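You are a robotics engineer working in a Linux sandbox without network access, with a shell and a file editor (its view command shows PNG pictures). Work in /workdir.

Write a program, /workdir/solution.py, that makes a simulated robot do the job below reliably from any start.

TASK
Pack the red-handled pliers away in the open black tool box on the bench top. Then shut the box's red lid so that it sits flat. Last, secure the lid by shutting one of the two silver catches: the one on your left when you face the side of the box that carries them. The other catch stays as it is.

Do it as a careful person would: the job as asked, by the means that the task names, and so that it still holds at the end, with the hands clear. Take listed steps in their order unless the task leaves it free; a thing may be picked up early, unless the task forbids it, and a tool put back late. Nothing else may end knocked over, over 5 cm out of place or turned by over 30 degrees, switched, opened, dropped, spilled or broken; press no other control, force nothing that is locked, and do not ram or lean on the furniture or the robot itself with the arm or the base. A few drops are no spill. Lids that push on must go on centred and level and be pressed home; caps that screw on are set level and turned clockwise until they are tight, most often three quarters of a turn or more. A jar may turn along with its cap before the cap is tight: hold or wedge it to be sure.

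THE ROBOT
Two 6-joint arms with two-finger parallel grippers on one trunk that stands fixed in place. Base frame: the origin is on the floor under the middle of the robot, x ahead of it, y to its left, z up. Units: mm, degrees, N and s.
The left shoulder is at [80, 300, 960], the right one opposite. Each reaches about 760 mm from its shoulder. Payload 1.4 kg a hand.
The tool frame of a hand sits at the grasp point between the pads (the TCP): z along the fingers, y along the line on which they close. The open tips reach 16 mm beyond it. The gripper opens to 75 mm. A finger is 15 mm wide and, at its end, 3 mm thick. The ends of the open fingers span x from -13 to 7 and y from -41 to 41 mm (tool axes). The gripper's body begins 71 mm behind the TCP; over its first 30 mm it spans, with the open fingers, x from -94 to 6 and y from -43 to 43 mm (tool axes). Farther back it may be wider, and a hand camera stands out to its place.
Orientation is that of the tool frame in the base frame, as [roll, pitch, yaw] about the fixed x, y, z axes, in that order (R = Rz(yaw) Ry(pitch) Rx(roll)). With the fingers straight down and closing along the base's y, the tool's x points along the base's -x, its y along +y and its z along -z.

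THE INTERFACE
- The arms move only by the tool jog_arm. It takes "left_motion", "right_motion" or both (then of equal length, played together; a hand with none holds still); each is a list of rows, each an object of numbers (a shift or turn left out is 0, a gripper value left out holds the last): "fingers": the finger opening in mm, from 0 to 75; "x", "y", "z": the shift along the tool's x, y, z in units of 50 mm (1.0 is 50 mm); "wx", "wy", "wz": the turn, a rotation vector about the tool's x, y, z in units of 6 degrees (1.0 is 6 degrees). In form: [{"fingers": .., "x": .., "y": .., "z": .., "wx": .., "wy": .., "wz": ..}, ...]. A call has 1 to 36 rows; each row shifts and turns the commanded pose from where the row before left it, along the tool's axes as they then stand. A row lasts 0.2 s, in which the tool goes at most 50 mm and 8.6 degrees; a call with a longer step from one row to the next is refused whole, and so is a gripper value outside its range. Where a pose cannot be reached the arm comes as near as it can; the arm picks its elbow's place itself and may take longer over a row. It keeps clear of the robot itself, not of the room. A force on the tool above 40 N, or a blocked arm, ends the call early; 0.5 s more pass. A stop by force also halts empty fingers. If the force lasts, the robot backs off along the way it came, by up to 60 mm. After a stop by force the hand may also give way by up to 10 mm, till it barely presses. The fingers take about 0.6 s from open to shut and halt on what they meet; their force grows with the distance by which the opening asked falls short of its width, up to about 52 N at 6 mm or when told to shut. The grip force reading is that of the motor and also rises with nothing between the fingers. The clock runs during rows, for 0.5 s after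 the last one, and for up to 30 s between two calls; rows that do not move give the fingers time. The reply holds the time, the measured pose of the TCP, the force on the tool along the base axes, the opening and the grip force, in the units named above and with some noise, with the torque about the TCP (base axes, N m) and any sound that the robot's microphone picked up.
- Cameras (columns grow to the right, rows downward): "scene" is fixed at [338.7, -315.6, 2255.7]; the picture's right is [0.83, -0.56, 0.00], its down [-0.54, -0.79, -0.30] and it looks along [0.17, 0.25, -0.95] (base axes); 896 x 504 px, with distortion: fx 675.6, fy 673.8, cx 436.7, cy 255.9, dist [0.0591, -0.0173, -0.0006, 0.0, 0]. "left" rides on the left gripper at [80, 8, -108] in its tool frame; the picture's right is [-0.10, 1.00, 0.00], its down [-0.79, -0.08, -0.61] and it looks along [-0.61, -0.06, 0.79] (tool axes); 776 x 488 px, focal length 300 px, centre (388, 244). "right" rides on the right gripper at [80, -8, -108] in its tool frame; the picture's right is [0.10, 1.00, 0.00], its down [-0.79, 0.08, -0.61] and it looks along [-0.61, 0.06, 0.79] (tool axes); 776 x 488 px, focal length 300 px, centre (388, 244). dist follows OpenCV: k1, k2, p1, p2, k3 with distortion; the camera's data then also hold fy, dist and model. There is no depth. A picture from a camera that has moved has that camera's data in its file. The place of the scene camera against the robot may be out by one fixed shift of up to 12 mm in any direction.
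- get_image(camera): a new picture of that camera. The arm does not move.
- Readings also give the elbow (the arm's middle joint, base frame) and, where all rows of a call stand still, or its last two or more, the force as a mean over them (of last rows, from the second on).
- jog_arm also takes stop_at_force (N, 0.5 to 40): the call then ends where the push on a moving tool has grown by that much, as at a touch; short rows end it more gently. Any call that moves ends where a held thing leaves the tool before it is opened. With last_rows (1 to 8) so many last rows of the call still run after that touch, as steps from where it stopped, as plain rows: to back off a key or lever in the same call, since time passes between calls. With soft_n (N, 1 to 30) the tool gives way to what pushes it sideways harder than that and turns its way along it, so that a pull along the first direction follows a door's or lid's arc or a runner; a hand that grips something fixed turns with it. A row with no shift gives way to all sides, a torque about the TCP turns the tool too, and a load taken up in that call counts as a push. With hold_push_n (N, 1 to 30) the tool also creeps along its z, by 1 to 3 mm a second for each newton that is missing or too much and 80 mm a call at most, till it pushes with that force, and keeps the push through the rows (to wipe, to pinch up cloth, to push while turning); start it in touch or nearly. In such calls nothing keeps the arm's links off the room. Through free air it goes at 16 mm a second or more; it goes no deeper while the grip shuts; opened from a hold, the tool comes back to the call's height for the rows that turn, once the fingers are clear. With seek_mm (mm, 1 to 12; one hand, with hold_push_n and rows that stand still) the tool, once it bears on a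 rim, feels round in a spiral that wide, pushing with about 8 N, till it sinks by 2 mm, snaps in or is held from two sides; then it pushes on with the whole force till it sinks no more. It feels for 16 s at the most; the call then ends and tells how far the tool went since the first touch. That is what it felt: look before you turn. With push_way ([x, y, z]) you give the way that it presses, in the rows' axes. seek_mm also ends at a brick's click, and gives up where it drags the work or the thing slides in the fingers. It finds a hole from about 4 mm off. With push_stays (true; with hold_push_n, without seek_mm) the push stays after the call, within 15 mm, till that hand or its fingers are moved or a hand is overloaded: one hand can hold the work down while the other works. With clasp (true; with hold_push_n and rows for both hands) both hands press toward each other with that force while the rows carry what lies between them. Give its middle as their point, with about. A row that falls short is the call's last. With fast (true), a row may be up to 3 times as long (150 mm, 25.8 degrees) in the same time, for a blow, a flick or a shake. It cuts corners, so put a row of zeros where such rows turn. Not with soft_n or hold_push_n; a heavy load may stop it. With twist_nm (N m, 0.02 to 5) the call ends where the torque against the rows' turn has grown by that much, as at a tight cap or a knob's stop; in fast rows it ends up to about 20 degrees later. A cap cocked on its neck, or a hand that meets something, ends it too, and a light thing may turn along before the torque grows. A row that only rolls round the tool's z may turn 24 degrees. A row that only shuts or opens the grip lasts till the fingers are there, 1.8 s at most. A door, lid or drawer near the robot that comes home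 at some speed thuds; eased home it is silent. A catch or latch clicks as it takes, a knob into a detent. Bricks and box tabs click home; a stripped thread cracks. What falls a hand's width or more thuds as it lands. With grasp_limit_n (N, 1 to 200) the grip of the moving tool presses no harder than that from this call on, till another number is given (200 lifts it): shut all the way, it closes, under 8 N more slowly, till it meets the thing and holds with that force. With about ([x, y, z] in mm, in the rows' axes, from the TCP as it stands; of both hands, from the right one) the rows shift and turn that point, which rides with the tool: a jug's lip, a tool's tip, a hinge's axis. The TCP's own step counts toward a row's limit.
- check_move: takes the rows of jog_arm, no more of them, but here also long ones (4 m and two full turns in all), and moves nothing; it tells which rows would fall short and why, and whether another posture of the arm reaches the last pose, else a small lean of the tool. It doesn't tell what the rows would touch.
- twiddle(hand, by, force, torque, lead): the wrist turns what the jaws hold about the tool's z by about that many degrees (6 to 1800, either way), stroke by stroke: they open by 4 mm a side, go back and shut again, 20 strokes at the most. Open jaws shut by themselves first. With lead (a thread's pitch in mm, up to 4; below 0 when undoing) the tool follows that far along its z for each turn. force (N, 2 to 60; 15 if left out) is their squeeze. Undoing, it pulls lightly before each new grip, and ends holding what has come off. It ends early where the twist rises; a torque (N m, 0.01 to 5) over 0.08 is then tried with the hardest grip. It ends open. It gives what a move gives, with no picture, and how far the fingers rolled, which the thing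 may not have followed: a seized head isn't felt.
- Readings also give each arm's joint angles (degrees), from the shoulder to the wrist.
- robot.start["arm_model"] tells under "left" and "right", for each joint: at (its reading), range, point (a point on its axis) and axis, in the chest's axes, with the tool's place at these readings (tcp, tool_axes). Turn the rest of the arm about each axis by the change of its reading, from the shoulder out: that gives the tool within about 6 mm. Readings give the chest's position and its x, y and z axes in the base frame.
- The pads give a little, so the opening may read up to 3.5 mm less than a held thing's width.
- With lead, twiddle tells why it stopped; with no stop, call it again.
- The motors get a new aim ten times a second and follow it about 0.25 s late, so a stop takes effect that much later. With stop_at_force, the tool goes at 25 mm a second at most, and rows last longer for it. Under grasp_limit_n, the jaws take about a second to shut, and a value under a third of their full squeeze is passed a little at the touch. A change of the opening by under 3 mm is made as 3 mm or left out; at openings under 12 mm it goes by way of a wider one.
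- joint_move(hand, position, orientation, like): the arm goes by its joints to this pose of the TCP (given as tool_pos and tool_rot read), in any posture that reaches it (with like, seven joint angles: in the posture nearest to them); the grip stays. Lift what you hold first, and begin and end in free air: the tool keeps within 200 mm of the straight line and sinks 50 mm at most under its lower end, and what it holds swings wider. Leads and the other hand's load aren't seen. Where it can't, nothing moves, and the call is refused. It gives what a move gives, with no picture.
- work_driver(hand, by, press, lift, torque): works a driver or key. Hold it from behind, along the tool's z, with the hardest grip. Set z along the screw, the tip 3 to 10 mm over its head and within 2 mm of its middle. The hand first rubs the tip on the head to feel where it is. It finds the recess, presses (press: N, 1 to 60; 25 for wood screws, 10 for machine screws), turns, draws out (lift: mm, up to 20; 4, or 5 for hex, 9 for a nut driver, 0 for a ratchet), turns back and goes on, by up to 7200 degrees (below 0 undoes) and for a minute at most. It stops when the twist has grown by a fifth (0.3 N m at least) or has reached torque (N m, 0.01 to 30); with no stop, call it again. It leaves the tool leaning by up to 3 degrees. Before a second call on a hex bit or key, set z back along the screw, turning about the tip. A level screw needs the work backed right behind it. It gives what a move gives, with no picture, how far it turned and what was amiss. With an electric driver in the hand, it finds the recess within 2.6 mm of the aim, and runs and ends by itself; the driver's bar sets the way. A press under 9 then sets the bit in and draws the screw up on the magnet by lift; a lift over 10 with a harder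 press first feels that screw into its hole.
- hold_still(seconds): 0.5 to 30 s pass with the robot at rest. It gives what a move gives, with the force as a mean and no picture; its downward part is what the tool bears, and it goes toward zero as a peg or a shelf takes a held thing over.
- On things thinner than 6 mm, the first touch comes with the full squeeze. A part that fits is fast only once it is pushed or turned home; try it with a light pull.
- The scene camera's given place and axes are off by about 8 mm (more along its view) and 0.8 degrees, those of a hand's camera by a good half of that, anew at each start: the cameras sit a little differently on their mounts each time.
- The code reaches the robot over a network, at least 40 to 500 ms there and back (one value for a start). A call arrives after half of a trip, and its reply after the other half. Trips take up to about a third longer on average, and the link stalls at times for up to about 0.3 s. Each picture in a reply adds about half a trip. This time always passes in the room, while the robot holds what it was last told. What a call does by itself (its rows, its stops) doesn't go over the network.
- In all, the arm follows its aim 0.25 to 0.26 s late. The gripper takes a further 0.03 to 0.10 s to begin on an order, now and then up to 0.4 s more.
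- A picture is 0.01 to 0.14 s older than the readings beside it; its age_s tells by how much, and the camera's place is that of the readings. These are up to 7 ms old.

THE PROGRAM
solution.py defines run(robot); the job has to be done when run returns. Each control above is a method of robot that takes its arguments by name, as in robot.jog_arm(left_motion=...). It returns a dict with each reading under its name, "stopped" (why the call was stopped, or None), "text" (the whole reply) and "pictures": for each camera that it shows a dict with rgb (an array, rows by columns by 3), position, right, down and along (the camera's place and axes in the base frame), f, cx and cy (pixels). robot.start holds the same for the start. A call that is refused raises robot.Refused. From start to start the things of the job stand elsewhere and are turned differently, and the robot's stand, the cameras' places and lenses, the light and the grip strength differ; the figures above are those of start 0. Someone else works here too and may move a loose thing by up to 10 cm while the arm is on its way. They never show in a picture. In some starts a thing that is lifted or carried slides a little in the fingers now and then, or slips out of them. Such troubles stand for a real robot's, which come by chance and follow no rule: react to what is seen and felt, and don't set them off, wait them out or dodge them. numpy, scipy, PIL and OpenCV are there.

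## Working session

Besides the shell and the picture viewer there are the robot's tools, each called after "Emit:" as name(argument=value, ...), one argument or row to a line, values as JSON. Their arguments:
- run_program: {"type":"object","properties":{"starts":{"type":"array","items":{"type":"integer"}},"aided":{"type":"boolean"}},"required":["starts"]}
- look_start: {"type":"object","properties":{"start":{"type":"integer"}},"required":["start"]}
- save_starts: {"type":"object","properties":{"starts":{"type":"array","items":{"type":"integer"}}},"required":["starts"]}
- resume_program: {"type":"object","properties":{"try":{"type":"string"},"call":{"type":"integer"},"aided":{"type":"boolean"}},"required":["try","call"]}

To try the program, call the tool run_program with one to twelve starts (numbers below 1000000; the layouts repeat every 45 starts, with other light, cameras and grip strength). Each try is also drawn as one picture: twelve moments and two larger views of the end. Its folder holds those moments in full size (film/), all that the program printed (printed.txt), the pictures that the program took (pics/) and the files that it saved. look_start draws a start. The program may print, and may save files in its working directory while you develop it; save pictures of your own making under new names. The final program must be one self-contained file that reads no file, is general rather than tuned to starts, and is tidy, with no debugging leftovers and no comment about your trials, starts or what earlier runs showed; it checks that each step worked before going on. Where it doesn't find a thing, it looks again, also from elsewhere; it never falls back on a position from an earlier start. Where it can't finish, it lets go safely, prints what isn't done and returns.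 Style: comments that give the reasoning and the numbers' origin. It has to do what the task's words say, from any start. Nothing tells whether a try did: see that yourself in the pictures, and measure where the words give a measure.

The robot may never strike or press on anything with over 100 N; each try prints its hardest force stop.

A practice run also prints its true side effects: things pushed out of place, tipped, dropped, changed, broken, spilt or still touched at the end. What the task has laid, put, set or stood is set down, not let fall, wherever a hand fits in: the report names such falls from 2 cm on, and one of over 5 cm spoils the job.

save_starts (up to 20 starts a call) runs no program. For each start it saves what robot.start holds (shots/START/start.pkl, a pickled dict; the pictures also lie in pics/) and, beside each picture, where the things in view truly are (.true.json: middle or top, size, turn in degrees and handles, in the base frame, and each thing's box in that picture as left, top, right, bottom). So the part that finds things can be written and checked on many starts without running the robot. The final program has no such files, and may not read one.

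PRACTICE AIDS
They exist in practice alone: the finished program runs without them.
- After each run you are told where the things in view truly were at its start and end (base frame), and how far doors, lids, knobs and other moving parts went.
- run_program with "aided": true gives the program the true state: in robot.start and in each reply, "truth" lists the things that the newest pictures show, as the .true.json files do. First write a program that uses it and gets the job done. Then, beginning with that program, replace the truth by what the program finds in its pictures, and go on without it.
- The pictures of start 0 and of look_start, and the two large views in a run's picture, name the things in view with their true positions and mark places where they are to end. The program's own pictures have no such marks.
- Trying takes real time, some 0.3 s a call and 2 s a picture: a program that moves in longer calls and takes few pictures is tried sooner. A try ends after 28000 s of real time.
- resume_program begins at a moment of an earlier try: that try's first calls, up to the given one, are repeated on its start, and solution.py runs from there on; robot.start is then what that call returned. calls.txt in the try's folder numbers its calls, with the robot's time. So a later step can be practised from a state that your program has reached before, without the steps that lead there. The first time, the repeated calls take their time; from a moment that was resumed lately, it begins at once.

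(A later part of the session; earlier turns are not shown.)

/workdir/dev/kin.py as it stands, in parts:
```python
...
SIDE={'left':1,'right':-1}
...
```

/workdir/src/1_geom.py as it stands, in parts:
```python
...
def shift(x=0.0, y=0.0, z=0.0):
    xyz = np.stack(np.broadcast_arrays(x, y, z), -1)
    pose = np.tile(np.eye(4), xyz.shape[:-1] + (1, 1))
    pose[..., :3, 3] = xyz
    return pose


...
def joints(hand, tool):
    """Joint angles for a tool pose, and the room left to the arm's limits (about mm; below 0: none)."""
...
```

```bash
cd /workdir; cat src/1_geom.py
```

```text
import cv2
import numpy as np
from scipy import ndimage
from scipy.spatial.transform import Rotation


class Trouble(Exception):
    """A step cannot be finished; the text says what is wrong."""


# ---------------------------------------------------------------- geometry
# Poses are 4 x 4 matrices in mm, angles are degrees. All of these helpers take
# stacks of values, so that a planner can judge thousands of poses at once.

def shift(x=0.0, y=0.0, z=0.0):
    xyz = np.stack(np.broadcast_arrays(x, y, z), -1)
    pose = np.tile(np.eye(4), xyz.shape[:-1] + (1, 1))
    pose[..., :3, 3] = xyz
    return pose


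def turn(axis, degrees):
    angle = np.radians(degrees)
    j, k = {'x': (1, 2), 'y': (2, 0), 'z': (0, 1)}[axis]
    pose = np.tile(np.eye(4), np.shape(angle) + (1, 1))
    pose[..., j, j] = pose[..., k, k] = np.cos(angle)
    pose[..., k, j], pose[..., j, k] = np.sin(angle), -np.sin(angle)
    return pose


def displacement(d):
    """The pose for six numbers: a shift and a rotation vector."""
    d = np.asarray(d, float)
    pose = shift(d[..., 0], d[..., 1], d[..., 2])
    rotation = Rotation.from_rotvec(d[..., 3:].reshape(-1, 3), degrees=True)
    pose[..., :3, :3] = rotation.as_matrix().reshape(d.shape[:-1] + (3, 3))
    return pose


def difference(a, b):
    """The displacement that leads from pose a to pose b, in a's axes."""
    step = inverse(a) @ b
    return np.concatenate([step[..., :3, 3], Rotation.from_matrix(step[..., :3, :3]).as_rotvec(degrees=True)], -1)


def inverse(pose):
    return np.linalg.inv(pose)


def carry(pose, points):
    """Points (n x 3) of a frame, as seen from outside that frame."""
    return np.asarray(points) @ np.swapaxes(pose[..., :3, :3], -1, -2) + pose[..., None, :3, 3]


def length(v):
    return np.linalg.norm(v, axis=-1)


def unit(v):
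    return v / (length(v)[..., None] + 1e-9)


def least(*values):
    return np.min(np.broadcast_arrays(*values), axis=0)


def slopes(function, x, step=0.05):
    """Numerical derivatives of a function, one for each entry of x, in the last axis."""
    base = function(x)
    return np.stack([(function(x + e) - base) / step for e in np.eye(len(x)) * step], -1)


def maximise(score, low, high, count=250, rounds=10):
    """Search a box of parameters: sample it, then resample ever closer round the best."""
    rng = np.random.default_rng(0)
    low, high = np.array(low, float), np.array(high, float)
    x = np.vstack([(low + high) / 2, rng.uniform(low, high, (count * 5, len(low)))])
    value = np.concatenate([score(part) for part in np.array_split(x, 5)])
    for i in range(rounds):
        best = np.argsort(-value)[:16]
        spread = 0.12 * 0.7 ** i * (high - low) * rng.normal(size=(count, len(low)))
        new = np.clip(x[rng.choice(best, count)] + spread, low, high)
        x, value = np.vstack([x[best], new]), np.concatenate([value[best], score(new)])
    return x[value.argmax()], value.max()


# ---------------------------------------------------------------- the arms
# Link lengths and joint ranges are those of robot.start["arm_model"], without
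# its idle third entry. The left arm is the mirror image of the right one.

SIDE = {'left': 1, 'right': -1}
OTHER = {'left': 'right', 'right': 'left'}
JOINT_LOW = np.array([-148, -88, 2, -88, 2, -118.0])
JOINT_HIGH = np.array([173, 118, 175, 88, 178, 118.0])
UPPER_ARM, FOREARM, FOREARM_ANGLE = 264.0, np.hypot(245, 60), np.degrees(np.arctan2(60, 245))
WRIST_TO_TCP = shift(44, 0, 166.3)
STIFFNESS = np.array([80, 80, 80, 10, 10, 10.0])    # N m/rad, from the joints' give under a known push
OPEN = 75.0
DOWN = turn('y', 180)                               # fingers down, camera toward the robot


def links(hand, q):
    """The frames of the forearm's end, the wrist and the tool for joint angles q."""
    q, s = np.moveaxis(np.asarray(q, float), -1, 0), -SIDE[hand]
    forearm = (shift(60, 300 * SIDE[hand], 960) @ turn('z', s * q[0]) @ shift(x=20) @ turn('y', q[1])
               @ shift(z=UPPER_ARM) @ turn('y', q[2] - 90) @ shift(245, 0, 60))
    wrist = forearm @ turn('y', q[3] + 90) @ shift(z=74)
    return forearm, wrist, wrist @ turn('x', s * (q[4] - 90)) @ turn('z', s * q[5]) @ WRIST_TO_TCP


def tool_pose(hand, q):
    return links(hand, q)[2]


def joints(hand, tool):
    """Joint angles for a tool pose, and the room left to the arm's limits (about mm; below 0: none)."""
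    s = -SIDE[hand]
    wrist = shift(-60, -300 * SIDE[hand], -960) @ tool @ inverse(WRIST_TO_TCP)
    heading = np.degrees(np.arctan2(wrist[..., 1, 3], wrist[..., 0, 3]))
    wrist = turn('z', -heading) @ wrist
    pitch = np.arctan2(wrist[..., 0, 2], wrist[..., 2, 2])
    rest = turn('y', -np.degrees(pitch)) @ wrist
    ahead, up = wrist[..., 0, 3] - 20 - 74 * np.sin(pitch), wrist[..., 2, 3] - 74 * np.cos(pitch)
    span = np.hypot(ahead, up)
    bend = np.arccos(np.clip((span ** 2 - UPPER_ARM ** 2 - FOREARM ** 2) / (2 * UPPER_ARM * FOREARM), -1, 1))
    q2 = np.degrees(np.arctan2(ahead, up) - np.arctan2(FOREARM * np.sin(bend), UPPER_ARM + FOREARM * np.cos(bend)))
    q3 = np.degrees(bend) + FOREARM_ANGLE
    q4 = (np.degrees(pitch) - q2 - q3 + 180) % 360 - 180
    q5 = 90 + s * np.degrees(np.arctan2(-rest[..., 1, 2], rest[..., 2, 2]))
    q6 = s * np.degrees(np.arctan2(-rest[..., 0, 1], rest[..., 0, 0]))
    q = np.stack([s * heading, q2, q3, q4, q5, q6], -1)
    # The last 5 mm of stretch already leave the elbow 16 degrees of bend.
    return q, least(4 * (UPPER_ARM + FOREARM - span), joint_room(q))


def joint_room(q):
    """A degree counts as 3 mm; 3 degrees are kept for the joints' unknown offsets."""
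    return 3 * (np.minimum(q - JOINT_LOW, JOINT_HIGH - q).min(-1) - 3)


def give(hand, q, force):
    """How far beyond q the soft joints must be aimed for the TCP to push with this force."""
    lever = slopes(lambda angles: tool_pose(hand, angles)[:3, 3], q) * np.degrees(1) / 1000
    return np.degrees(np.asarray(force) @ lever / STIFFNESS)


def hand_parts(hand, opening):
    """The hand as convex groups of balls (x, y, z, radius), from its data sheet and its side views."""
    sections = [(13, -6, 4, 4), (0, -10, 4, 6), (-15, -22, 3, 9), (-30, -40, 1, 13), (-45, -60, -2, 18), (-60, -76, -6, 24)]
    fingers = [[(x, side * (opening + thick) / 2, z, thick / 2)
                for z, back, front, thick in sections for x in np.linspace(back, front, 2 if z > -20 else 3)]
               for side in (-1, 1)]
    rail = [(x, y, -80, 14) for x in (-80, -44, -8) for y in (-36, 0, 36)]
    motors = [(-44, 0, z, 32) for z in (-112, -145, -178)] + [(-82, 0, -100, 16)]
    camera = [(86, 8 * SIDE[hand], -116, 18)] + [(x, 6 * SIDE[hand], -115, 7) for x in (10, 35, 58)]
    return [np.array(part, float) for part in fingers + [rail, motors, camera]]


WRIST_BALLS = np.array([(-58, 0, 0, 34), (-80, 0, 0, 34), (0, 0, -74, 42), (-40, 0, -45, 28)], float)
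FOREARM_BALLS = np.array([(-x, 0, 0, 36) for x in (50, 100, 150, 200, 250)], float)
# Which of an arm's balls count, where part of the hand is meant to touch something.
ALL, BEYOND_FINGERS = np.arange(56), np.arange(30, 56)
BEYOND_TIPS = np.setdiff1d(ALL, np.r_[0:6, 15:21])


def arm_parts(hand, q, opening):
    """The arm as convex groups of balls in the base frame: (centres, radii) for each group."""
    forearm, wrist, tool = links(hand, q)
    groups = [(tool, part) for part in hand_parts(hand, opening)] + [(wrist, WRIST_BALLS), (forearm, FOREARM_BALLS)]
    return [(carry(frame, part[:, :3]), part[:, 3]) for frame, part in groups]


def arm_balls(hand, q, opening):
    centres, radii = zip(*arm_parts(hand, q, opening))
    return np.concatenate(centres, -2), np.concatenate(radii)


# ---------------------------------------------------------------- the things
# Sizes were measured in calibrated pictures. The box's frame has its origin on the
# bench under its middle, x along the box away from the robot and y toward the hinge.

BENCH = 860.0
BOX_FLOOR, RIM, LID_TOP = 3.0, 123.0, 178.0
HINGE, LID_OPEN = (106.0, RIM), 105.0
BAR_HEIGHT, BAR_WIDTH = 212.0, 15.0                 # the carry bar on the shut lid, from x = -76 to 76
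# The catches are on the -y side. Facing that side one looks along +y, with -x on one's left.
LEFT_CATCH, RIGHT_CATCH, CATCH_OPEN = -112.0, 112.0, 90.0


def lid_frame(angle):
    """Carries points of the shut lid to where they are at this opening angle."""
    return shift(0, *HINGE) @ turn('x', -angle) @ inverse(shift(0, *HINGE))


def catch_frame(x, angle):
    """Origin on the pivot; the plate runs 70 mm along z, with its outer face at y = -15."""
    return shift(x, -108, 91) @ turn('x', angle)


# The pliers' frame has x toward the head, y across the handles, and its origin at their middle.
PLIERS_HEIGHT = 8.0                                 # of that origin, when they lie flat
PLIERS_BALLS = np.array([(x, side * y, 0, 7) for x, y in ((-80, 20), (-50, 21), (-20, 19), (8, 15)) for side in (-1, 1)]
                        + [(30, 0, 0, 14), (55, 0, 0, 12), (78, 0, 0, 9)], float)


def pliers_width(x):
    return np.interp(x, [-86, -40, -10, 12, 32, 70, 86], [53, 54, 50, 44, 24, 24, 13])


# ---------------------------------------------------------------- clearance
# An obstacle is a block: (frame, low corner, high corner).

def block_distance(points, frame, low, high):
    low, high = np.array(low, np.float32), np.array(high, np.float32)
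    local = carry(inverse(frame).astype(np.float32), points)
    x, y, z = (np.abs(local[..., i] - (low[i] + high[i]) / 2) - (high[i] - low[i]) / 2 for i in range(3))
    outside = np.sqrt(np.maximum(x, 0) ** 2 + np.maximum(y, 0) ** 2 + np.maximum(z, 0) ** 2)
    return outside + np.minimum(np.maximum(np.maximum(x, y), z), 0)


def clearance(balls, blocks, which=slice(None)):
    centres, radii = balls[0][..., which, :].astype(np.float32), balls[1][which]
    return least(*[(block_distance(centres, *block) - radii).min(-1) for block in blocks])


def bench_block():
    return [(np.eye(4), (470, -1200, 700), (1300, 1200, BENCH))]


def room_blocks(box):
    """The robot's trunk and mast, and room kept free for what else stands on the bench."""
    base = np.eye(4)
    return [(base, (-150, -450, 0), (150, 450, 890)), (base, (-150, -60, 0), (40, 60, 2000)),
            (base, (870, -1200, BENCH), (1300, 1200, 1120)), (base, (380, 590, BENCH), (900, 1200, 1010)),
            (base, (470, -1200, BENCH), (900, -680, 1120)), (box, (-260, 104, 0), (400, 600, 62))]


def body_blocks(box):
    return [(box, (-200, -104, 0), (-196, 104, RIM)), (box, (196, -104, 0), (200, 104, RIM)),
            (box, (-200, -104, 0), (200, -100, RIM)), (box, (-200, 100, 0), (200, 104, RIM))]


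def lid_block(box, angle):
    return [(box @ lid_frame(angle), (-200, -104, RIM), (200, 104, LID_TOP))]


def lid_fittings(box, angle):
    """The carry bar, and the keepers and lip on the lid's free edge."""
    frame = box @ lid_frame(angle)
    return [(frame, (-76, -8, LID_TOP), (76, 8, BAR_HEIGHT + 8)), (frame, (-132, -120, RIM), (132, -104, RIM + 16))]


def catch_block(box, x, angle=CATCH_OPEN):
    return [(box @ catch_frame(x, angle), (-18, -15, 0), (18, 1, 70))]


def arm_blocks(hand, q):
    forearm, wrist, tool = links(hand, q)
    return [(tool, (-30, -45, -30), (8, 45, 16)), (tool, (-94, -62, -100), (8, 62, -30)),
            (tool, (-76, -32, -210), (-12, 32, -100)), (tool, (0, -26, -134), (104, 26, -98)),
            (wrist, (-114, -40, -116), (42, 40, 34)), (forearm, (-290, -40, -60), (40, 40, 40))]
```

```bash
cd /workdir; cat src/2_vision.py; cat dev/dog.py dev/fake.py
```

```text
# ---------------------------------------------------------------- pictures

DARK, RED = 0, 1


def given_pose(picture):
    pose = shift(*picture['position'])
    axes = np.column_stack([picture['right'], picture['down'], picture['along']])
    pose[:3, :3] = Rotation.from_matrix(axes).as_matrix()
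    return pose


class View:
    """A picture, with maps of its darkness and redness and of where the robot hides things."""

    def __init__(self, picture):
        self.given = given_pose(picture)
        self.pose = self.given
        self.focal = np.array([picture['f'], picture.get('fy', picture['f'])], float)
        self.centre = np.array([picture['cx'], picture['cy']], float)
        self.distortion = np.array(picture.get('dist', np.zeros(5)), float)
        self.rgb = cv2.GaussianBlur(np.asarray(picture['rgb'], np.float32), (0, 0), 0.7)
        red, green = self.rgb[..., 0], self.rgb[..., 1]
        # Both maps are ratios, so the exposure drops out. The wooden bench stays
        # under a redness of 0.12; the lid and the handles lie above 0.4.
        redness = np.clip(((red - green) / (red + green + 15) - 0.12) / 0.3, 0, 1)
        self.maps = np.stack([-np.log(red + 15), redness])
        self.hidden = np.zeros(red.shape, np.uint8)

    def pixels(self, points):
        """Pixels of points that are given in the camera's frame."""
        k1, k2, p1, p2, k3 = self.distortion
        x, y = np.moveaxis(np.clip(points[..., :2] / np.maximum(points[..., 2:], 5), -3, 3), -1, 0)
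        r2 = np.minimum(x * x + y * y, 2)
        gain = 1 + k1 * r2 + k2 * r2 ** 2 + k3 * r2 ** 3
        bent = [x * gain + 2 * p1 * x * y + p2 * (r2 + 2 * x * x), y * gain + 2 * p2 * x * y + p1 * (r2 + 2 * y * y)]
        return np.stack(bent, -1) * self.focal + self.centre

    def project(self, points):
        return self.pixels(carry(inverse(self.pose), points))

    def on_level(self, pixels, height):
        """Where the rays of these pixels meet a level plane."""
        matrix = np.array([[self.focal[0], 0, self.centre[0]], [0, self.focal[1], self.centre[1]], [0, 0, 1]])
        flat = cv2.undistortPoints(np.asarray(pixels, float).reshape(-1, 1, 2), matrix, self.distortion)[:, 0]
        rays = np.c_[flat, np.ones(len(flat))] @ self.pose[:3, :3].T
        return self.pose[:3, 3] + rays * (height - self.pose[2, 3]) / np.minimum(rays[:, 2:], -1e-3)

    def hide(self, points, margin):
        """Mark the convex hull of these points, and so many pixels round it, as hidden."""
        local = carry(inverse(self.pose), points)
        local = local[local[:, 2] > 15]
        if len(local) > 2:
            hull = cv2.convexHull(self.pixels(local).astype(np.int32))
            cv2.fillConvexPoly(self.hidden, hull, 1)
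            cv2.polylines(self.hidden, [hull], True, 1, 2 * margin)

    def hide_balls(self, centres, radii, margin):
        spokes = np.vstack([np.eye(3), -np.eye(3), 0.58 * corners((-1, -1, -1), (1, 1, 1))])
        self.hide((centres[:, None] + radii[:, None, None] * spokes).reshape(-1, 3), margin)

    def shows(self, pixels):
        rows, columns = self.hidden.shape
        inside = ((pixels > 3) & (pixels < (columns - 4, rows - 4))).all(-1)
        column, row = np.moveaxis(np.where(inside[..., None], pixels, 0).astype(int), -1, 0)
        return inside & (self.hidden[row, column] == 0)


def corners(low, high):
    return np.array([(x, y, z) for x in (low[0], high[0]) for y in (low[1], high[1]) for z in (low[2], high[2])], float)


def sample(maps, kind, pixels):
    where = [np.broadcast_to(kind, pixels.shape[:-1]), pixels[..., 1], pixels[..., 0]]
    return ndimage.map_coordinates(maps, where, order=1, mode='nearest')


def behind(eye, points, frame, low, high):
    """Which points a block hides from the eye."""
    eye, points = carry(inverse(frame), eye[None]), carry(inverse(frame), points)
    ray = points - eye + 1e-9
    a, b = (np.array(low) - eye) / ray, (np.array(high) - eye) / ray
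    return np.maximum(np.minimum(a, b).max(-1), 0) < np.minimum(np.maximum(a, b).min(-1), 1)


def shell_edges(bottom, top):
    """Points on the edges of the box's rounded 400 x 208 shell: (place, direction, two face normals)."""
    radius, up = 14, np.array([0, 0, 1.0])
    angles = np.radians(np.concatenate([90 * k + np.linspace(0, 90, 5) for k in range(4)]))
    ring = np.repeat([(1, 1, 0), (-1, 1, 0), (-1, -1, 0), (1, -1, 0)], 5, 0) * (200 - radius, 103.5 - radius, 0)
    ring = ring + radius * np.c_[np.cos(angles), np.sin(angles), 0 * angles]
    sides = unit(np.cross(np.roll(ring, -1, 0) - ring, up))
    edges = []
    for i, (a, b) in enumerate(zip(ring, np.roll(ring, -1, 0))):
        for start, end, face in ((a + bottom * up, b + bottom * up, -up), (a + top * up, b + top * up, up),
                                 (a + bottom * up, a + top * up, sides[i - 1])):
            count = int(round(length(end - start) / 10))
            edges += [(start + (end - start) * (k + 0.5) / count, unit(end - start), sides[i], face) for k in range(count)]
    return np.array(edges)


BODY_EDGES, LID_EDGES = shell_edges(0, RIM), shell_edges(RIM + 1, LID_TOP - 0.5)


def box_outline(eye, lid_angle):
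    """The outlines of the dark body and the red lid, as seen from a point of the box's frame.

    An outline is (points, unit vectors that lead out of it, the map in which it shows)."""
    body = (np.eye(4), (-198, -102, 2), (198, 102, RIM - 2))
    lid = (lid_frame(lid_angle), (-198, -102, RIM + 2), (198, 102, LID_TOP - 2))
    parts = []
    for edges, frame, screen, kind in ((BODY_EDGES, body[0], lid, DARK), (LID_EDGES, lid[0], body, RED)):
        points = carry(frame, edges[:, 0])
        along, face_a, face_b = np.moveaxis(edges[:, 1:] @ frame[:3, :3].T, 1, 0)
        sight = eye - points
        keep = ((face_a * sight).sum(1) * (face_b * sight).sum(1) < 0) & ~behind(eye, points, *screen)
        if kind == DARK:        # against the lid the body is no darker in every light
            keep &= ~behind(eye, eye + 3 * (points - eye), *screen)
        out = unit(np.cross(along, sight))
        out *= np.sign((out * (face_a + face_b)).sum(1))[:, None]
        parts.append((points[keep], out[keep], np.full(keep.sum(), kind)))
    return [np.concatenate(column) for column in zip(*parts)]


def handles_outline(eye):
    """The outline of the pliers' two red handles, as seen from a point of their frame."""
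    x = np.linspace(-80, 10, 16)
    y, radius = np.interp(x, [-80, -45, -10, 10], [20.3, 20.7, 18.3, 14.7]), np.interp(x, [-80, 0, 10], [6.3, 7, 7.7])
    points, outs = [], []
    for side in (-1, 1):
        axis = np.c_[x, side * y, 0 * x]
        sight = unit(eye - axis)
        across = unit(np.cross(np.gradient(axis, axis=0), sight))
        lengthwise = np.cross(sight, across)
        for k, out in [(slice(None), across), (slice(None), -across),
                       ([0] * 3, unit(-lengthwise[0] + np.outer([-0.5, 0, 0.5], across[0]))),
                       ([-1] * 3, 0.7 * unit(lengthwise[-1] + np.outer([-0.5, 0, 0.5], across[-1])))]:
            points.append(axis[k] + out * radius[k, None])
            outs.append(unit(out))
    points = np.vstack(points)
    return points, np.vstack(outs), np.full(len(points), RED)


class Match:
    """An outline fitted to a picture.

    place(d) gives the thing's pose in the camera's frame for parameters d, which are
    expected to be 0 with the given covariance. The result is d, what the edges alone
    tell about it (information), and how many of the outline's points found an edge."""

    def __init__(self, view, outline, place, covariance, width, screens=()):
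        self.view, self.outline, self.place, self.screens = view, outline, place, screens
        self.prior = np.linalg.inv(covariance)
        self.d = np.zeros(len(covariance))
        self.information, self.found, self.share = 0 * covariance, 0, 0.0
        if self.search(2.5 * np.sqrt(np.diag(covariance)), width):
            self.refine()

    def visible(self):
        pose = self.place(self.d)
        points, out, kind = self.outline(inverse(pose)[:3, 3])
        local = carry(pose, points)
        keep = (local[:, 2] > 30) & self.view.shows(self.view.pixels(local))
        for block in self.screens:
            keep &= ~behind(self.view.pose[:3, 3], carry(self.view.pose, local), *block)
        return points[keep], out[keep], kind[keep]

    def search(self, extent, width):
        """Coarse: the most contrast between width mm inside the outline and as far outside."""
        points, out, kind = self.visible()
        if len(points) < 12:
            return False
        scale = self.view.focal[0] / np.median(carry(self.place(self.d), points)[:, 2])
        maps = np.stack([cv2.GaussianBlur(m, (0, 0), np.clip(0.6 * width * scale, 1, 5)) for m in self.view.maps])

        def contrast(d):
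            poses = self.place(d)
            inner, outer = (self.view.pixels(carry(poses, points + s * width * out)) for s in (-1, 1))
            step = np.clip(sample(maps, kind, inner) - sample(maps, kind, outer), -0.3, 0.6)
            return (step * np.where(kind == RED, 1.5, 1)).sum(-1) - 0.3 * ((d @ self.prior) * d).sum(-1)

        self.d = maximise(contrast, -extent, extent, count=200, rounds=8)[0]
        return True

    def refine(self):
        """Fine: robust least squares on the strongest edge across each point of the outline."""
        for span in (9, 6, 4, 3, 3, 2):
            points, out, kind = self.visible()
            if len(points) < 12:
                return

            def at(d, where=points):
                return self.view.pixels(carry(self.place(d), where))

            pixels = at(self.d)
            normal = unit(at(self.d, points + out) - pixels)
            offset, strength = self.edges(pixels, normal, kind, span)
            slope = slopes(lambda d: (at(d) * normal).sum(-1), self.d)
            step = 0 * self.d
            for _ in range(6):      # neighbouring points err alike, so each counts as 2 pixels uncertain
                weight = (strength > 0.15) / (1 + ((offset - slope @ step) * 3 / span) ** 2) ** 2 / 4
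                self.information = slope.T @ (slope * weight[:, None])
                step = np.linalg.solve(self.information + self.prior, slope.T @ (weight * offset) - self.prior @ self.d)
            self.d = self.d + step
        hits = (strength > 0.15) & (np.abs(offset) < 1.6)
        self.found, self.share = hits.sum(), hits.mean()

    def edges(self, pixels, normal, kind, span):
        offsets = np.arange(-span - 1, span + 1.1, 0.5)
        values = sample(self.view.maps, kind[:, None], pixels[:, None] + offsets[:, None] * normal[:, None])
        drop, offsets = values[:, :-4] - values[:, 4:], offsets[2:-2]
        i = np.clip((drop * (1 - 0.4 * (offsets / span) ** 2)).argmax(1), 1, len(offsets) - 2)
        a, b, c = (drop[np.arange(len(i)), i + k] for k in (-1, 0, 1))
        return offsets[i] + 0.5 * np.clip((c - a) / (2 * np.maximum(2 * b - a - c, 1e-6)), -1, 1), b


def red_patches(view):
    """The pixels of each visible red patch, the largest first."""
    count, labels, stats, _ = cv2.connectedComponentsWithStats(((view.maps[RED] > 0.5) & (view.hidden == 0)).astype(np.uint8))
    order = 1 + np.argsort(-stats[1:, cv2.CC_STAT_AREA])
    return [np.argwhere(labels == k)[:, ::-1] for k in order[:12] if stats[k, cv2.CC_STAT_AREA] >= 25]
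import threading as _th,os as _os
_t=_th.Timer(1500,lambda:(print('WATCHDOG',flush=True),_os._exit(3)));_t.daemon=True;_t.start()
def dbg(*a):
    with open('dbg.txt','a') as f: print(*a,file=f)
import pickle,json,time
class Fake:
    def __init__(s,n):
        s.start=pickle.load(open(f'/workdir/shots/{n}/start.pkl','rb'));s.start['truth']=json.load(open(f'/workdir/shots/{n}/pics/000_scene.true.json'))['things'];s.n=0;s.t=time.time()
    def __getattr__(s,k):
        def f(**kw):
            s.n+=1;return s.start
        return f
```

```bash
cd /workdir; cat dev/explib.py dev/viz.py dev/e3.py; cat dev/t10.py dev/t11.py dev/t12.py; cat shots/4/pics/000_scene.true.json
```

```text
import pickle,time
class X:
    def __init__(s,robot):
        s.r=robot;s.last=robot.start;s.log=[]
        s.cmd={h:s.meas(h) for h in SIDE}
    def meas(s,h): return pose(s.last[h+'_tool_pos'],rpy(s.last[h+'_tool_rot']))
    def rows(s,T0,Ts,fingers=None):
        out=[]
        for T in Ts:
            D=np.linalg.inv(T0)@T;w=Rot.from_matrix(D[:3,:3]).as_rotvec(degrees=True)/6;t=D[:3,3]/50
            r=dict(x=t[0],y=t[1],z=t[2],wx=w[0],wy=w[1],wz=w[2])
            r={k:float(v) for k,v in r.items()}
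            if fingers is not None:r['fingers']=fingers
            out.append(r);T0=T
        return out
    def line(s,A,B,mm=30,deg=6,n=None):
        w=Rot.from_matrix(A[:3,:3].T@B[:3,:3]).as_rotvec()
        n=n or max(1,int(np.ceil(max(np.linalg.norm(B[:3,3]-A[:3,3])/mm,np.degrees(np.linalg.norm(w))/deg))))
        return [pose(A[:3,3]+(B[:3,3]-A[:3,3])*k/n,A[:3,:3]@Rot.from_rotvec(w*k/n).as_matrix()) for k in range(1,n+1)]
    def path(s,h,Ts,fingers=None,note='',**kw):
        for i in range(0,len(Ts),36):
            rows=s.rows(s.cmd[h],Ts[i:i+36],fingers)
            s.last=s.r.jog_arm(**{h+'_motion':rows},**kw);s.cmd[h]=Ts[i:i+36][-1]
            s.show(h,note)
            if s.last['stopped']: break
        return s.last
    def go(s,h,T,fingers=None,mm=30,deg=6,note='',**kw):
        return s.path(h,s.line(s.cmd[h],T,mm,deg),fingers,note,**kw)
    def goj(s,h,T,fingers=None,note='',**kw):
        qa=ik(h,s.cmd[h])[0];qb=ik(h,T)[0]
        for n in range(1,200):
            Ts=[fk(h,qa+(qb-qa)*k/n) for k in range(1,n+1)]
            rr=s.rows(s.cmd[h],Ts)
            if max(max(np.linalg.norm([r['x'],r['y'],r['z']])/.7,np.linalg.norm([r['wx'],r['wy'],r['wz']])/1.3) for r in rr)<1:break
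        return s.path(h,Ts,fingers,note,**kw)
    def show(s,h,note=''):
        l=s.last;M=s.meas(h);C=s.cmd[h]
        dbg(f"{note} t={l['clock']:.1f} {h} cmd",C[:3,3],'d',M[:3,3]-C[:3,3],'dq',np.delete(l[h+'_joint angles'],2)-ik(h,C)[0],'F',l[h+'_wrist_force'],'w',l[h+'_width'],l[h+'_grip_force'],(l['stopped'] or '')[:70],[x for x in l['text'].split('\n') if not x.startswith(('clock','left_','right_','chest','left joints','right joints','stopped'))] or '')
        s.log.append(dict(note=note,h=h,cmd={k:v.copy() for k,v in s.cmd.items()},**{k:v for k,v in l.items() if k!='pictures'}))
    def pic(s,c,note=''):
        r=s.r.get_image(camera=c);p=r['pictures'][c]
        s.log.append(dict(note=note,cam=c,pic=p,state={k:v for k,v in s.last.items() if k!='pictures'},reply={k:v for k,v in r.items() if k!='pictures'}))
        return r
    def save(s): pickle.dump(s.log,open('log.pkl','wb'))
def lookat(h,cam,tgt,px=(388,130)):
    best=None;cam=np.array(cam,float)
    d=np.array([(px[0]-388)/300,(px[1]-244)/300,1]);d/=np.linalg.norm(d)
    w=np.array(tgt,float)-cam;w/=np.linalg.norm(w)
    A=Rot.align_vectors([w],[d])[0]
    for r in range(0,360,5):
        R=(Rot.from_rotvec(w*np.radians(r))*A).as_matrix()
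        T=pose(cam,R)@np.linalg.inv(campose(h));m=reach(h,T)
        if best is None or m>best[0]:best=(m,T)
    assert best[0]>0,best
    return best[1]
import cv2,json,pickle,glob,os
def loadpic(f):
    d=json.load(open(f.replace('.png','.json')));d={k:(np.array(v,float) if isinstance(v,list) else v) for k,v in d.items()}
    d['rgb']=cv2.imread(f)[:,:,::-1].copy();return d
def truebox(things):
    lid=[x for x in things if x['name']=='tool box lid'][0]
    ax=-np.array(lid['axis']); yaw=np.degrees(np.arctan2(ax[1],ax[0]))
    cs=[x for x in things if x['name']=='tool box left catch']
    if cs:
        d=np.array(lid['pivot'])-cs[0]['pivot'];y2=np.degrees(np.arctan2(d[1],d[0])-np.arctan2(214,112));yaw=(yaw+y2)/2
    R=rot('z',yaw);return pose(np.array(lid['pivot'])-R@[0,106,123],R)
def tr(T,P): return np.asarray(P,float)@T[:3,:3].T+T[:3,3]
def cub(lo,hi):
    c=[[ (lo,hi)[i][0],(lo,hi)[j][1],(lo,hi)[k][2]] for i in(0,1) for j in (0,1) for k in (0,1)]
    return np.array([[c[a],c[b]] for a in range(8) for b in range(a) if bin(a^b).count('1')==1],float)
def lidT(a): return pose([0,106,123],rot('x',-a))@pose([0,-106,-123],np.eye(3))
def draw(im,pic,segs,col,sc=1,off=(0,0)):
    for a,b in segs:
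        P=a+(b-a)*np.linspace(0,1,12)[:,None]
        ok=(P-pic['position'])@pic['along']>20
        if ok.sum()<2:continue
        u=(proj(pic,P[ok])-off+.5)*sc-.5
        cv2.polylines(im,[np.clip(u*16,-1e6,1e6).astype(np.int32)],False,col,1,cv2.LINE_AA,4)
def adjust(pic,d):
    p=dict(pic);R=Rot.from_rotvec(d[3:],degrees=True).as_matrix()
    p['position']=pic['position']+d[:3]
    for k in('right','down','along'):p[k]=R@pic[k]
    return p
def vfk(h,Q):
    Ts=np.array([fk(h,q) for q in Q]);return Ts[:,:3,3],Ts[:,:3,:3]
def run(robot):
    x=X(robot);Bx=truebox(robot.start['truth']);rng=np.random.default_rng(1)
    x.log.append(dict(note='box',Bx=Bx))
    for h in SIDE:
        x.go(h,aim([280,330*SIDE[h],980],0,10),note='up')
    x.pic('scene')
    for h in SIDE:
        n=0
        def safe(qa,qb):
            P,R=vfk(h,qa+(qb-qa)*np.linspace(0,1,12)[:,None]);C,r,q,sl=balls(h,P,R,75)
            return min((boxdist(Bx,C)-r).min(),(sdbox(C,[470,-2000,0],[2000,2000,900])-r).min(),(C[...,1]*SIDE[h]-r+150).min(),(C[...,2]-r-820).min(),(P[:,0]-200).min())>45
        for attempt in range(15000):
            if n>=14: break
            q=rng.uniform([-50,-10,30,-50,20,-100],[50,70,130,80,160,100]);T=fk(h,q);C=T@campose(h)
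            cam=dict(position=C[:3,3],right=C[:3,0],down=C[:3,1],along=C[:3,2],f=300,cx=388,cy=244)
            c=tr(Bx,[0,40,130])
            if (c-C[:3,3])@C[:3,2]<150: continue
            u=proj(cam,c)
            if not(150<u[0]<630 and 60<u[1]<200): continue
            if not safe(ik(h,x.cmd[h])[0],q):continue
            x.goj(h,T);x.r.hold_still(seconds=.5);x.go(h,T);x.pic(h,'view');n+=1
        home=aim([280,330*SIDE[h],1000],0,10)
        mid=fk(h,[0,-20,100,30,90,0])
        if not safe(ik(h,x.cmd[h])[0],ik(h,home)[0]): x.goj(h,mid)
        x.goj(h,home)
    x.save()
for f in 'kin viz coll vis'.split(): exec(open(f'dev/{f}.py').read())
from scipy.optimize import least_squares
V=pickle.load(open('dev/V.pkl','rb'))
for s in [4,11,5]:
  for h in SIDE:
    W=[v for v in V if v['s']==s and v['h']==h and v['info']['good']>.6 and v['info']['n']>80]
    for v in W:
        p=turnabout(v['pic'],v['d'],v['T'][:3,3]);d,i=fitcam(p,v['Bx'],105,v['m'],v['T'][:3,3],wide=0);v['i']=i
        p=v['pic'];v['C']=np.linalg.inv(v['T'])@pose(p['position'],np.c_[p['right'],p['down'],p['along']])
    p=W[0]['pic'];print(s,h,{k:p[k] for k in p if k in('f','fy','cx','cy','dist')},np.mean([v['C'][:3,3] for v in W],0),np.std([v['C'][:3,3] for v in W],0),np.round([v['pic']['age_s'] for v in W][:3],2))
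    for mode in(0,1):
        def res(x,each=False):
            out=[]
            for v in W:
                i=v['i'];C=v['T']@np.linalg.inv(fk(h,v['q']))@fk(h,v['q']+x[:6])@pose(x[6:9],Rot.from_rotvec(x[9:12],degrees=True).as_matrix())@v['C']
                p=dict(v['pic'],position=C[:3,3],right=C[:3,0],down=C[:3,1],along=C[:3,2])
                if mode:
                    p['fy']=p.get('fy',p['f'])*(1+x[12]/100);p['f']=p['f']*(1+x[12]/100);p['dist']=np.array(p.get('dist',np.zeros(5)))+[x[13]/100,0,0,0,0];p['cx']=p['cx']+x[14];p['cy']=p['cy']+x[15]
                r=((proj(p,i['P'])-i['u'])*i['nn']).sum(1)-i['off'];out.append(r[i['ok']])
            return out if each else np.r_[np.concatenate(out)/2,x/np.r_[[3]*6,4,4,6,.4,.4,.4,2,2,3,3]]
        x=least_squares(res,np.zeros(16),loss='soft_l1').x
        print('   dq',x[:6],'mount',x[6:12],'lens',x[12:],'px',np.array([np.sqrt((r**2).mean()) for r in res(x,1)]))
for f in 'kin viz coll vis'.split(): exec(open(f'dev/{f}.py').read())
B=truebox(json.load(open('shots/0/pics/000_scene.true.json'))['things'])
def cal(f):
    p=loadpic('runs/'+f+'.png');h=f.split('_')[-1]
    T=pose(p['position'],np.c_[p['right'],p['down'],p['along']])@np.linalg.inv(campose(h))
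    d,info=fitcam(p,B,105,handmask(h,75),T[:3,3]);print(f,d,info['n'],info['good'],tr(np.linalg.inv(B),p['position']));return turnabout(p,d,T[:3,3])
def rect(p,T,f,a0,a1,b0,b1,W=780):
    sc=W/(a1-a0);a,b=np.meshgrid(a0+np.arange(W)/sc,b1-np.arange(int((b1-b0)*sc))/sc)
    px=proj(p,tr(T,np.stack(f(a,b),-1))).astype(np.float32)
    im=cv2.remap((255*(p['rgb'][:,:,::-1]/255.)**.7).astype(np.uint8),px[...,0],px[...,1],cv2.INTER_CUBIC)
    st=10 if a1-a0<200 else 20
    for x in range(a0,a1,st):
        for y in range(b0,b1,st): cv2.circle(im,(int((x-a0)*sc),int((b1-y)*sc)),1,(255,0,0),-1)
        cv2.putText(im,str(x),(int((x-a0)*sc)-8,10),0,.35,(0,0,0))
    for y in range(b0,b1,st): cv2.putText(im,str(y),(0,int((b1-y)*sc)+3),0,.35,(0,0,0))
    return im
p=cal('004_start0/pics/020_right');a=rect(p,B,lambda a,b:(0*a-132,a,b),-200,-80,60,120)
p=cal('003_start0/pics/031_right');b=rect(p,B,lambda a,b:(b,a,0*a+82),-200,-80,-140,-80)
p=cal('004_start0/pics/018_left');c=rect(p,B@lidT(105),lambda a,b:(a,b,0*a+213),-120,120,-60,60)
p=cal('003_start0/pics/011_left');d=rect(p,B@lidT(105),lambda a,b:(0*a-70,a,b),-120,120,120,240)
cv2.imwrite('pics/a.png',np.vstack([np.hstack([a,b]),np.hstack([c,d])]))
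exec(open('src/1_geom.py').read());exec(open('src/2_vision.py').read())
import pickle,json,glob,os
np.set_printoptions(precision=1,suppress=True,linewidth=200)
rng=np.random.default_rng(0)
for h in SIDE:
    q=rng.uniform([-60,0,30,-60,30,-100],[60,80,120,60,150,100],(3,6));print(np.abs(joints(h,tool_pose(h,q))[0]-q).max(),arm_balls(h,q,50)[0].shape)
M={h:[] for h in SIDE}
for s in range(30):
    st=pickle.load(open(f'shots/{s}/start.pkl','rb'))
    for h in SIDE:
        T=shift(*st[h+'_tool_pos']);T[:3,:3]=Rotation.from_euler('xyz',st[h+'_tool_rot'],degrees=True).as_matrix()
        M[h].append(difference(T,given_pose(st['pictures'][h])))
for h in SIDE: print(h,np.round(np.mean(M[h],0),2).tolist(),np.std(M[h],0), {k:v for k,v in st['pictures'][h].items() if k in('f','cx','dist')})
print(set((float(pickle.load(open(f'shots/{s}/start.pkl','rb'))['pictures'][h]['f'])) for s in range(30) for h in SIDE))
{"time_s": 0.0, "things": [{"name": "pliers", "centre": [736.0, -249.0, 868.0], "size": [173.0, 40.0, 16.0], "yaw": 96.0, "tilt": 1, "foot_top_z": [858.0, 877.0], "handles": [[733.0, -290.0, 867.0]], "box": [530, 228, 611, 242]}, {"name": "tool box", "top": [660.0, -19.0, 863.0], "size": [380.0, 188.0], "yaw": 0.0}, {"name": "tool box lid", "centre": [660.0, 156.0, 1078.0], "handles": [[660.0, 201.0, 1062.0], [660.0, 152.0, 1193.0]], "moves": "turns", "axis": [-1.0, 0.0, 0.0], "pivot": [660.0, 87.0, 983.0], "now": 105.0, "shut_open": [0.0, 105.0], "box": [306, 50, 443, 286]}, {"name": "tool box left catch", "centre": [548.0, -162.0, 939.0], "handles": [[548.0, -188.0, 936.0]], "moves": "turns", "axis": [1.0, 0.0, 0.0], "pivot": [548.0, -127.0, 951.0], "now": 90.0, "shut_open": [0.0, 90.0], "box": [489, 281, 526, 308]}, {"name": "rubber mallet", "centre": [600.0, 300.0, 889.0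], "size": [319.0, 101.0, 58.0], "yaw": -80.0, "tilt": 0, "foot_top_z": [860.0, 918.0], "handles": [[582.0, 399.0, 875.0]], "box": [239, 189, 322, 213]}, {"name": "vice screw bar", "centre": [415.0, 650.0, 906.0], "handles": [[413.0, 650.0, 906.0]], "moves": "turns", "axis": [-1.0, 0.0, 0.0], "pivot": [431.0, 650.0, 906.0], "now": -0.0, "shut_open": [0.0, 200.0], "box": [83, 212, 156, 242]}, {"name": "vice jaw", "centre": [490.0, 650.0, 930.0], "moves": "slides", "axis": [-1.0, 0.0, 0.0], "now": -0.0, "shut_open": [0.0, 80.0], "box": [81, 140, 170, 227]}, {"name": "tool box", "centre": [660.0, -19.0, 921.0], "size": [400.0, 208.0, 123.0], "yaw": 0.0, "tilt": 0, "foot_top_z": [860.0, 983.0], "box": [377, 116, 538, 333]}, {"name": "tool box right catch", "centre": [772.0, -162.0, 939.0], "handles": [[772.0, -188.0, 936.0]], "moves": "turns", "axis": [1.0, 0.0, 0.0], "pivot": [772.0, -127.0, 951.0], "now": 90.0, "shut_open": [0.0, 90.0], "box": [522, 182, 560, 208]}, {"name": "oily hose clamp", "centre": [630.0, -626.0, 866.0], "size": [85.0, 88.0, 12.0], "yaw": 0.0, "tilt": 0, "foot_top_z": [860.0, 872.0], "box": [709, 322, 756, 361]}, {"name": "steel angle bracket", "centre": [810.0, 301.0, 885.0], "size": [70.0, 40.0, 50.0], "yaw": -70.0, "tilt": 0, "foot_top_z": [860.0, 910.0], "box": [329, 110, 358, 136]}]}
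```

View /workdir/start0/pics/000_scene.png

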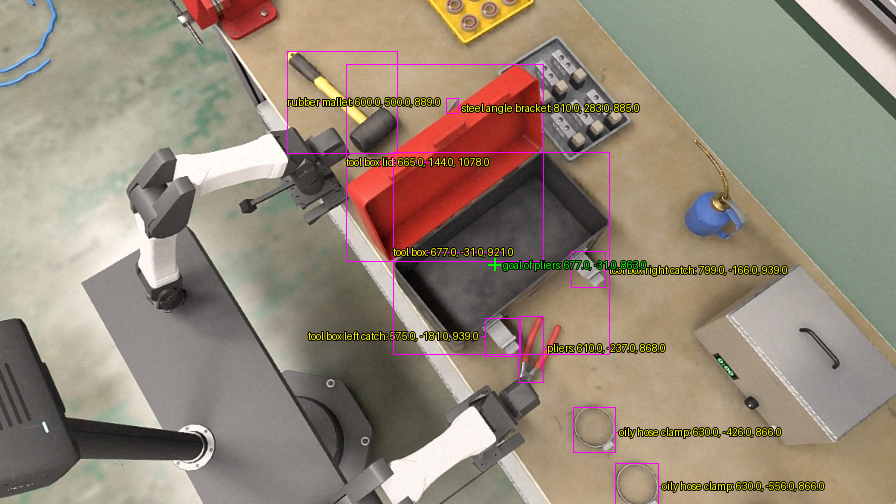

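View /workdir/runs/006_start4/film.png

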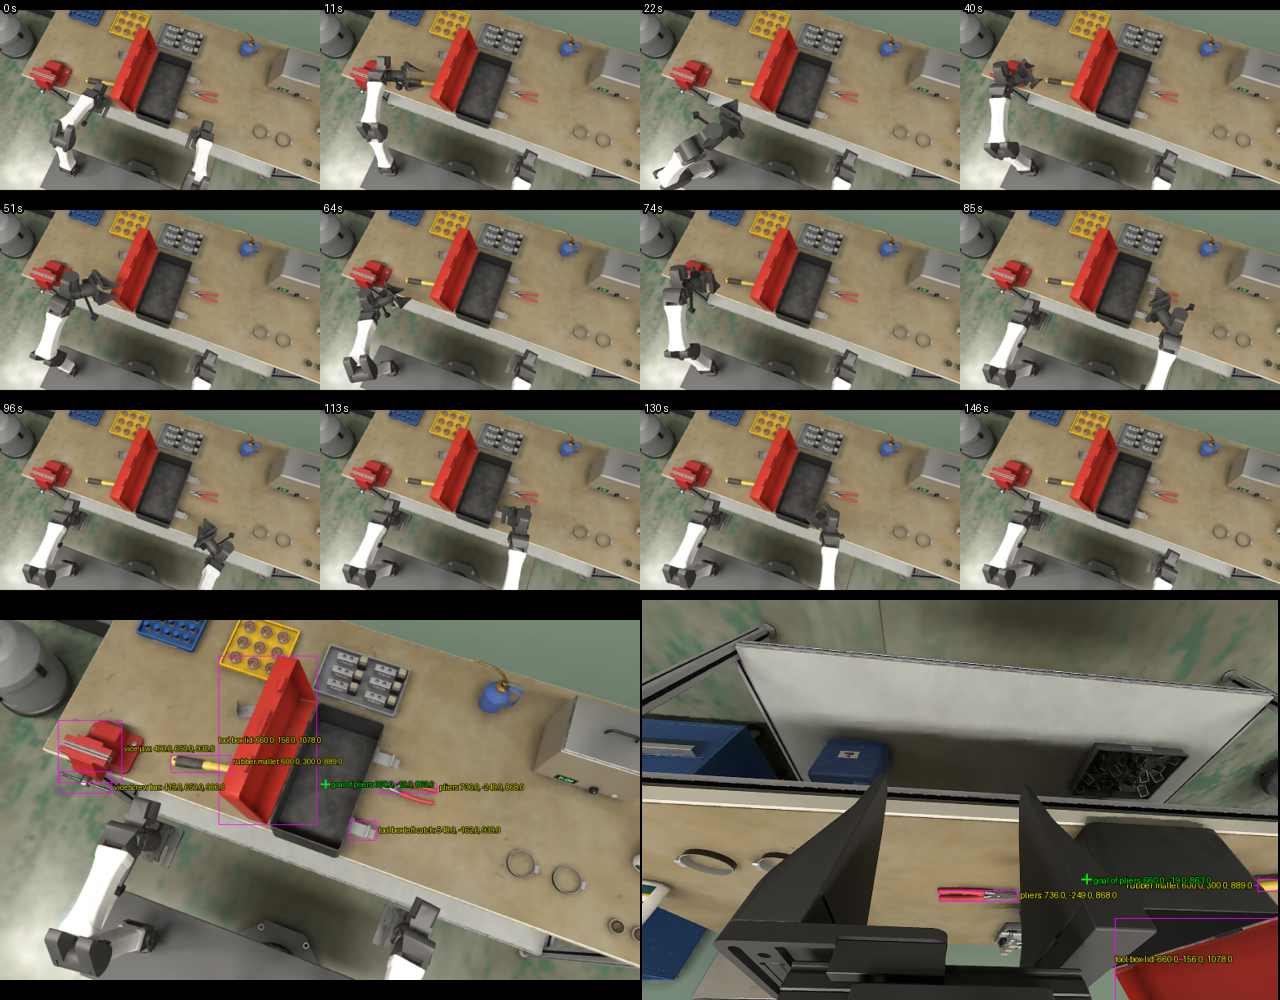

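```bash
cd /workdir; cat > dev/base.py <<'E'
import glob,os,pickle,json,time,sys
for _f in sorted(glob.glob('/workdir/src/*.py')): exec(compile(open(_f).read(),_f,'exec'))
np.set_printoptions(precision=1,suppress=True,linewidth=200)
E
cat > dev/t13.py <<'E'
exec(open('dev/base.py').read())
np.set_printoptions(precision=2)
for s in (4,11,5):
    L=pickle.load(open(f'runs/006_start{s}/log.pkl','rb'))
    if s==4:
        e=[l for l in L if 'h' in l][3];print({k:v for k,v in e.items() if k not in('cmd','truth')})
        e=[l for l in L if 'pic' in l][3];print({k:v for k,v in e['pic'].items() if k!='rgb'})
    for h in SIDE:
        prev=None;R=[]
        E=[l for l in L if l.get('h')==h]
        for i,l in enumerate(E):
            T=shift(*l[h+'_tool_pos']);T[:3,:3]=Rotation.from_euler('xyz',l[h+'_tool_rot'],degrees=True).as_matrix()
            q=joints(h,T)[0];c=joints(h,l['cmd'][h])[0]
            if prev is not None and np.abs(c-prev).max()>1: mv=c-prev;first=c-q
            elif prev is not None: R.append((mv,c-q,first))
            prev=c
        mv,lag,first=np.array(R).transpose(1,0,2)
        print(s,h)
        for nm,A in(('rest',lag),('first',first)):
          for sg in(1,-1):
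            print('  ',nm,sg,np.array([A[sg*mv[:,j]>3,j].mean() for j in range(6)]),np.array([A[sg*mv[:,j]>3,j].std() for j in range(6)]))
E
timeout 120 python3 dev/t13.py
```

```text
{'note': '', 'h': 'left', 'stopped': None, 'text': "clock: 7.6\nleft_tool_pos: [512.7, 326.5, 988.5]\nleft_tool_rot: [-131.5, 39.8, -178.0]\nleft_wrist_force: [-4.8, -2.7, -0.1]\nleft_mean force: [-4.56, -2.94, -1.08]\nleft_moment: [0.02, 0.09, 0.0]\nleft_width: 75.0\nleft_grip_force: 0.1\nleft_joint angles: [-20.0, 32.6, 0.0, 73.7, 55.0, 32.6, -26.1]\nleft_elbow: [211.9, 354.9, 1182.0]\nright_tool_pos: [282.2, -329.9, 980.5]\nright_tool_rot: [-179.7, 10.2, -179.8]\nright_wrist_force: [2.2, 1.1, 1.1]\nright_mean force: [1.81, 0.92, 1.03]\nright_moment: [-0.03, -0.06, -0.05]\nright_width: 75.0\nright_grip_force: 0.0\nright_joint angles: [-7.0, -10.4, 0.0, 113.0, 67.3, 89.0, -7.1]\nright_elbow: [32.9, -297.0, 1219.9]\nleft joints allow a turn about the tool's z of: [90.0, -150.0]\nchest position: [0.1, 0.1, 959.8]\nchest axes: [[1.0, 0.0, 0.0], [0.0, 1.0, 0.0], [0.0, 0.0, 1.0]]", 'clock': 7.6, 'left_tool_pos': [512.7, 326.5, 988.5], 'left_tool_rot': [-131.5, 39.8, -178.0], 'left_wrist_force': [-4.8, -2.7, -0.1], 'left_mean force': [-4.56, -2.94, -1.08], 'left_moment': [0.02, 0.09, 0.0], 'left_width': 75.0, 'left_grip_force': 0.1, 'left_joint angles': [-20.0, 32.6, 0.0, 73.7, 55.0, 32.6, -26.1], 'left_elbow': [211.9, 354.9, 1182.0], 'right_tool_pos': [282.2, -329.9, 980.5], 'right_tool_rot': [-179.7, 10.2, -179.8], 'right_wrist_force': [2.2, 1.1, 1.1], 'right_mean force': [1.81, 0.92, 1.03], 'right_moment': [-0.03, -0.06, -0.05], 'right_width': 75.0, 'right_grip_force': 0.0, 'right_joint angles': [-7.0, -10.4, 0.0, 113.0, 67.3, 89.0, -7.1], 'right_elbow': [32.9, -297.0, 1219.9], "left joints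 allow a turn about the tool's z of": [90.0, -150.0], 'chest position': [0.1, 0.1, 959.8], 'chest axes': [[1.0, 0.0, 0.0], [0.0, 1.0, 0.0], [0.0, 0.0, 1.0]]}
{'position': array([ 381.6,  577.1, 1179.1]), 'right': array([0.56, 0.76, 0.34]), 'down': array([-0.44, -0.08,  0.9 ]), 'along': array([ 0.71, -0.65,  0.29]), 'f': 300.3, 'cx': 388.0, 'cy': 244.0, 'age_s': 0.044}
4 left
   rest 1 [0.01 0.4  0.1  0.52 0.1  0.23] [0.06 0.33 0.14 0.8  0.28 0.16]
   rest -1 [-0.34 -0.04 -0.66 -0.38 -0.56 -0.3 ] [0.22 0.32 0.96 0.13 0.11 0.31]
   first 1 [-0.01  0.51  0.13  0.71  0.07  0.24] [0.09 0.24 0.1  0.7  0.25 0.17]
   first -1 [-0.39 -0.03 -0.95 -0.36 -0.59 -0.36] [0.22 0.48 0.85 0.13 0.12 0.35]
4 right
   rest 1 [0.18 0.51 0.45 0.21 0.31 0.35] [0.1  0.33 0.33 0.46 0.13 0.2 ]
   rest -1 [-0.13 -0.7  -0.47 -0.31 -0.34 -0.34] [0.11 0.36 0.81 0.61 0.15 0.23]
   first 1 [0.19 0.55 0.46 0.25 0.3  0.33] [0.11 0.28 0.35 0.35 0.18 0.21]
   first -1 [-0.14 -0.72 -0.52 -0.3  -0.36 -0.33] [0.1  0.33 0.72 0.65 0.13 0.27]
11 left
   rest 1 [0.16 0.4  0.51 0.13 0.25 0.43] [0.19 0.24 0.38 0.38 0.19 0.28]
   rest -1 [-0.2  -0.53 -0.35 -0.43 -0.36 -0.31] [0.04 0.33 0.71 0.46 0.27 0.19]
   first 1 [0.16 0.45 0.59 0.22 0.22 0.45] [0.22 0.26 0.35 0.49 0.27 0.27]
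   first -1 [-0.17 -0.55 -0.48 -0.44 -0.35 -0.33] [0.07 0.35 0.78 0.49 0.26 0.18]
11 right
   rest 1 [0.16 0.59 0.26 0.55 0.42 0.32] [0.14 0.21 0.24 0.18 0.11 0.08]
   rest -1 [-0.08 -0.45 -0.53 -0.49 -0.44 -0.28] [0.21 0.29 0.36 0.35 0.27 0.32]
   first 1 [0.2  0.6  0.37 0.56 0.46 0.37] [0.14 0.24 0.19 0.26 0.11 0.09]
   first -1 [-0.12 -0.48 -0.56 -0.59 -0.42 -0.27] [0.22 0.3  0.43 0.33 0.3  0.29]
5 left
   rest 1 [0.19 0.42 0.12 0.41 0.36 0.27] [0.06 0.6  0.58 0.11 0.07 0.21]
   rest -1 [-0.11 -0.46 -0.24 -0.36 -0.4  -0.22] [0.22 0.29 1.01 0.56 0.17 0.2 ]
   first 1 [0.22 0.44 0.15 0.54 0.41 0.36] [0.08 0.64 0.6  0.19 0.05 0.24]
   first -1 [-0.14 -0.48 -0.3  -0.41 -0.45 -0.2 ] [0.21 0.31 1.1  0.63 0.11 0.17]
5 right
   rest 1 [0.15 0.37 0.27 0.5  0.32 0.4 ] [0.24 0.29 0.54 0.57 0.21 0.37]
   rest -1 [-0.27 -0.3  -0.09 -0.66 -0.33 -0.41] [0.16 0.31 0.56 0.6  0.34 0.34]
   first 1 [0.17 0.38 0.36 0.66 0.37 0.43] [0.26 0.29 0.57 0.66 0.22 0.33]
   first -1 [-0.3  -0.33 -0.14 -0.67 -0.33 -0.43] [0.15 0.31 0.53 0.6  0.33 0.33]
```

```bash
cd /workdir; cat > dev/t14.py <<'E'
exec(open('dev/base.py').read())
ims=[]
for s,h in((0,'left'),(0,'right'),(7,'right'),(13,'left')):
    st=pickle.load(open(f'shots/{s}/start.pkl','rb'));im=st['pictures'][h]['rgb']
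    print(st['pictures'][h]['right'].tolist(),st['pictures'][h]['position'].tolist())
    c=(255*(im[170:400,220:570,::-1]/255.)**.6).astype(np.uint8);c=cv2.resize(c,None,fx=2,fy=2,interpolation=cv2.INTER_CUBIC);ims.append(c)
cv2.imwrite('pics/a.png',np.vstack([np.hstack(ims[:2]),np.hstack(ims[2:])]))
E
timeout 120 python3 dev/t14.py
```

```text
[0.0972, 0.9952, 0.0045] [314.7, 310.4, 998.5]
[-0.0994, 0.9951, 0.0059] [319.1, -307.7, 991.5]
[-0.103, 0.9947, 0.0089] [317.9, -307.7, 992.0]
[0.1047, 0.9945, -0.007] [225.6, 306.7, 992.7]
```

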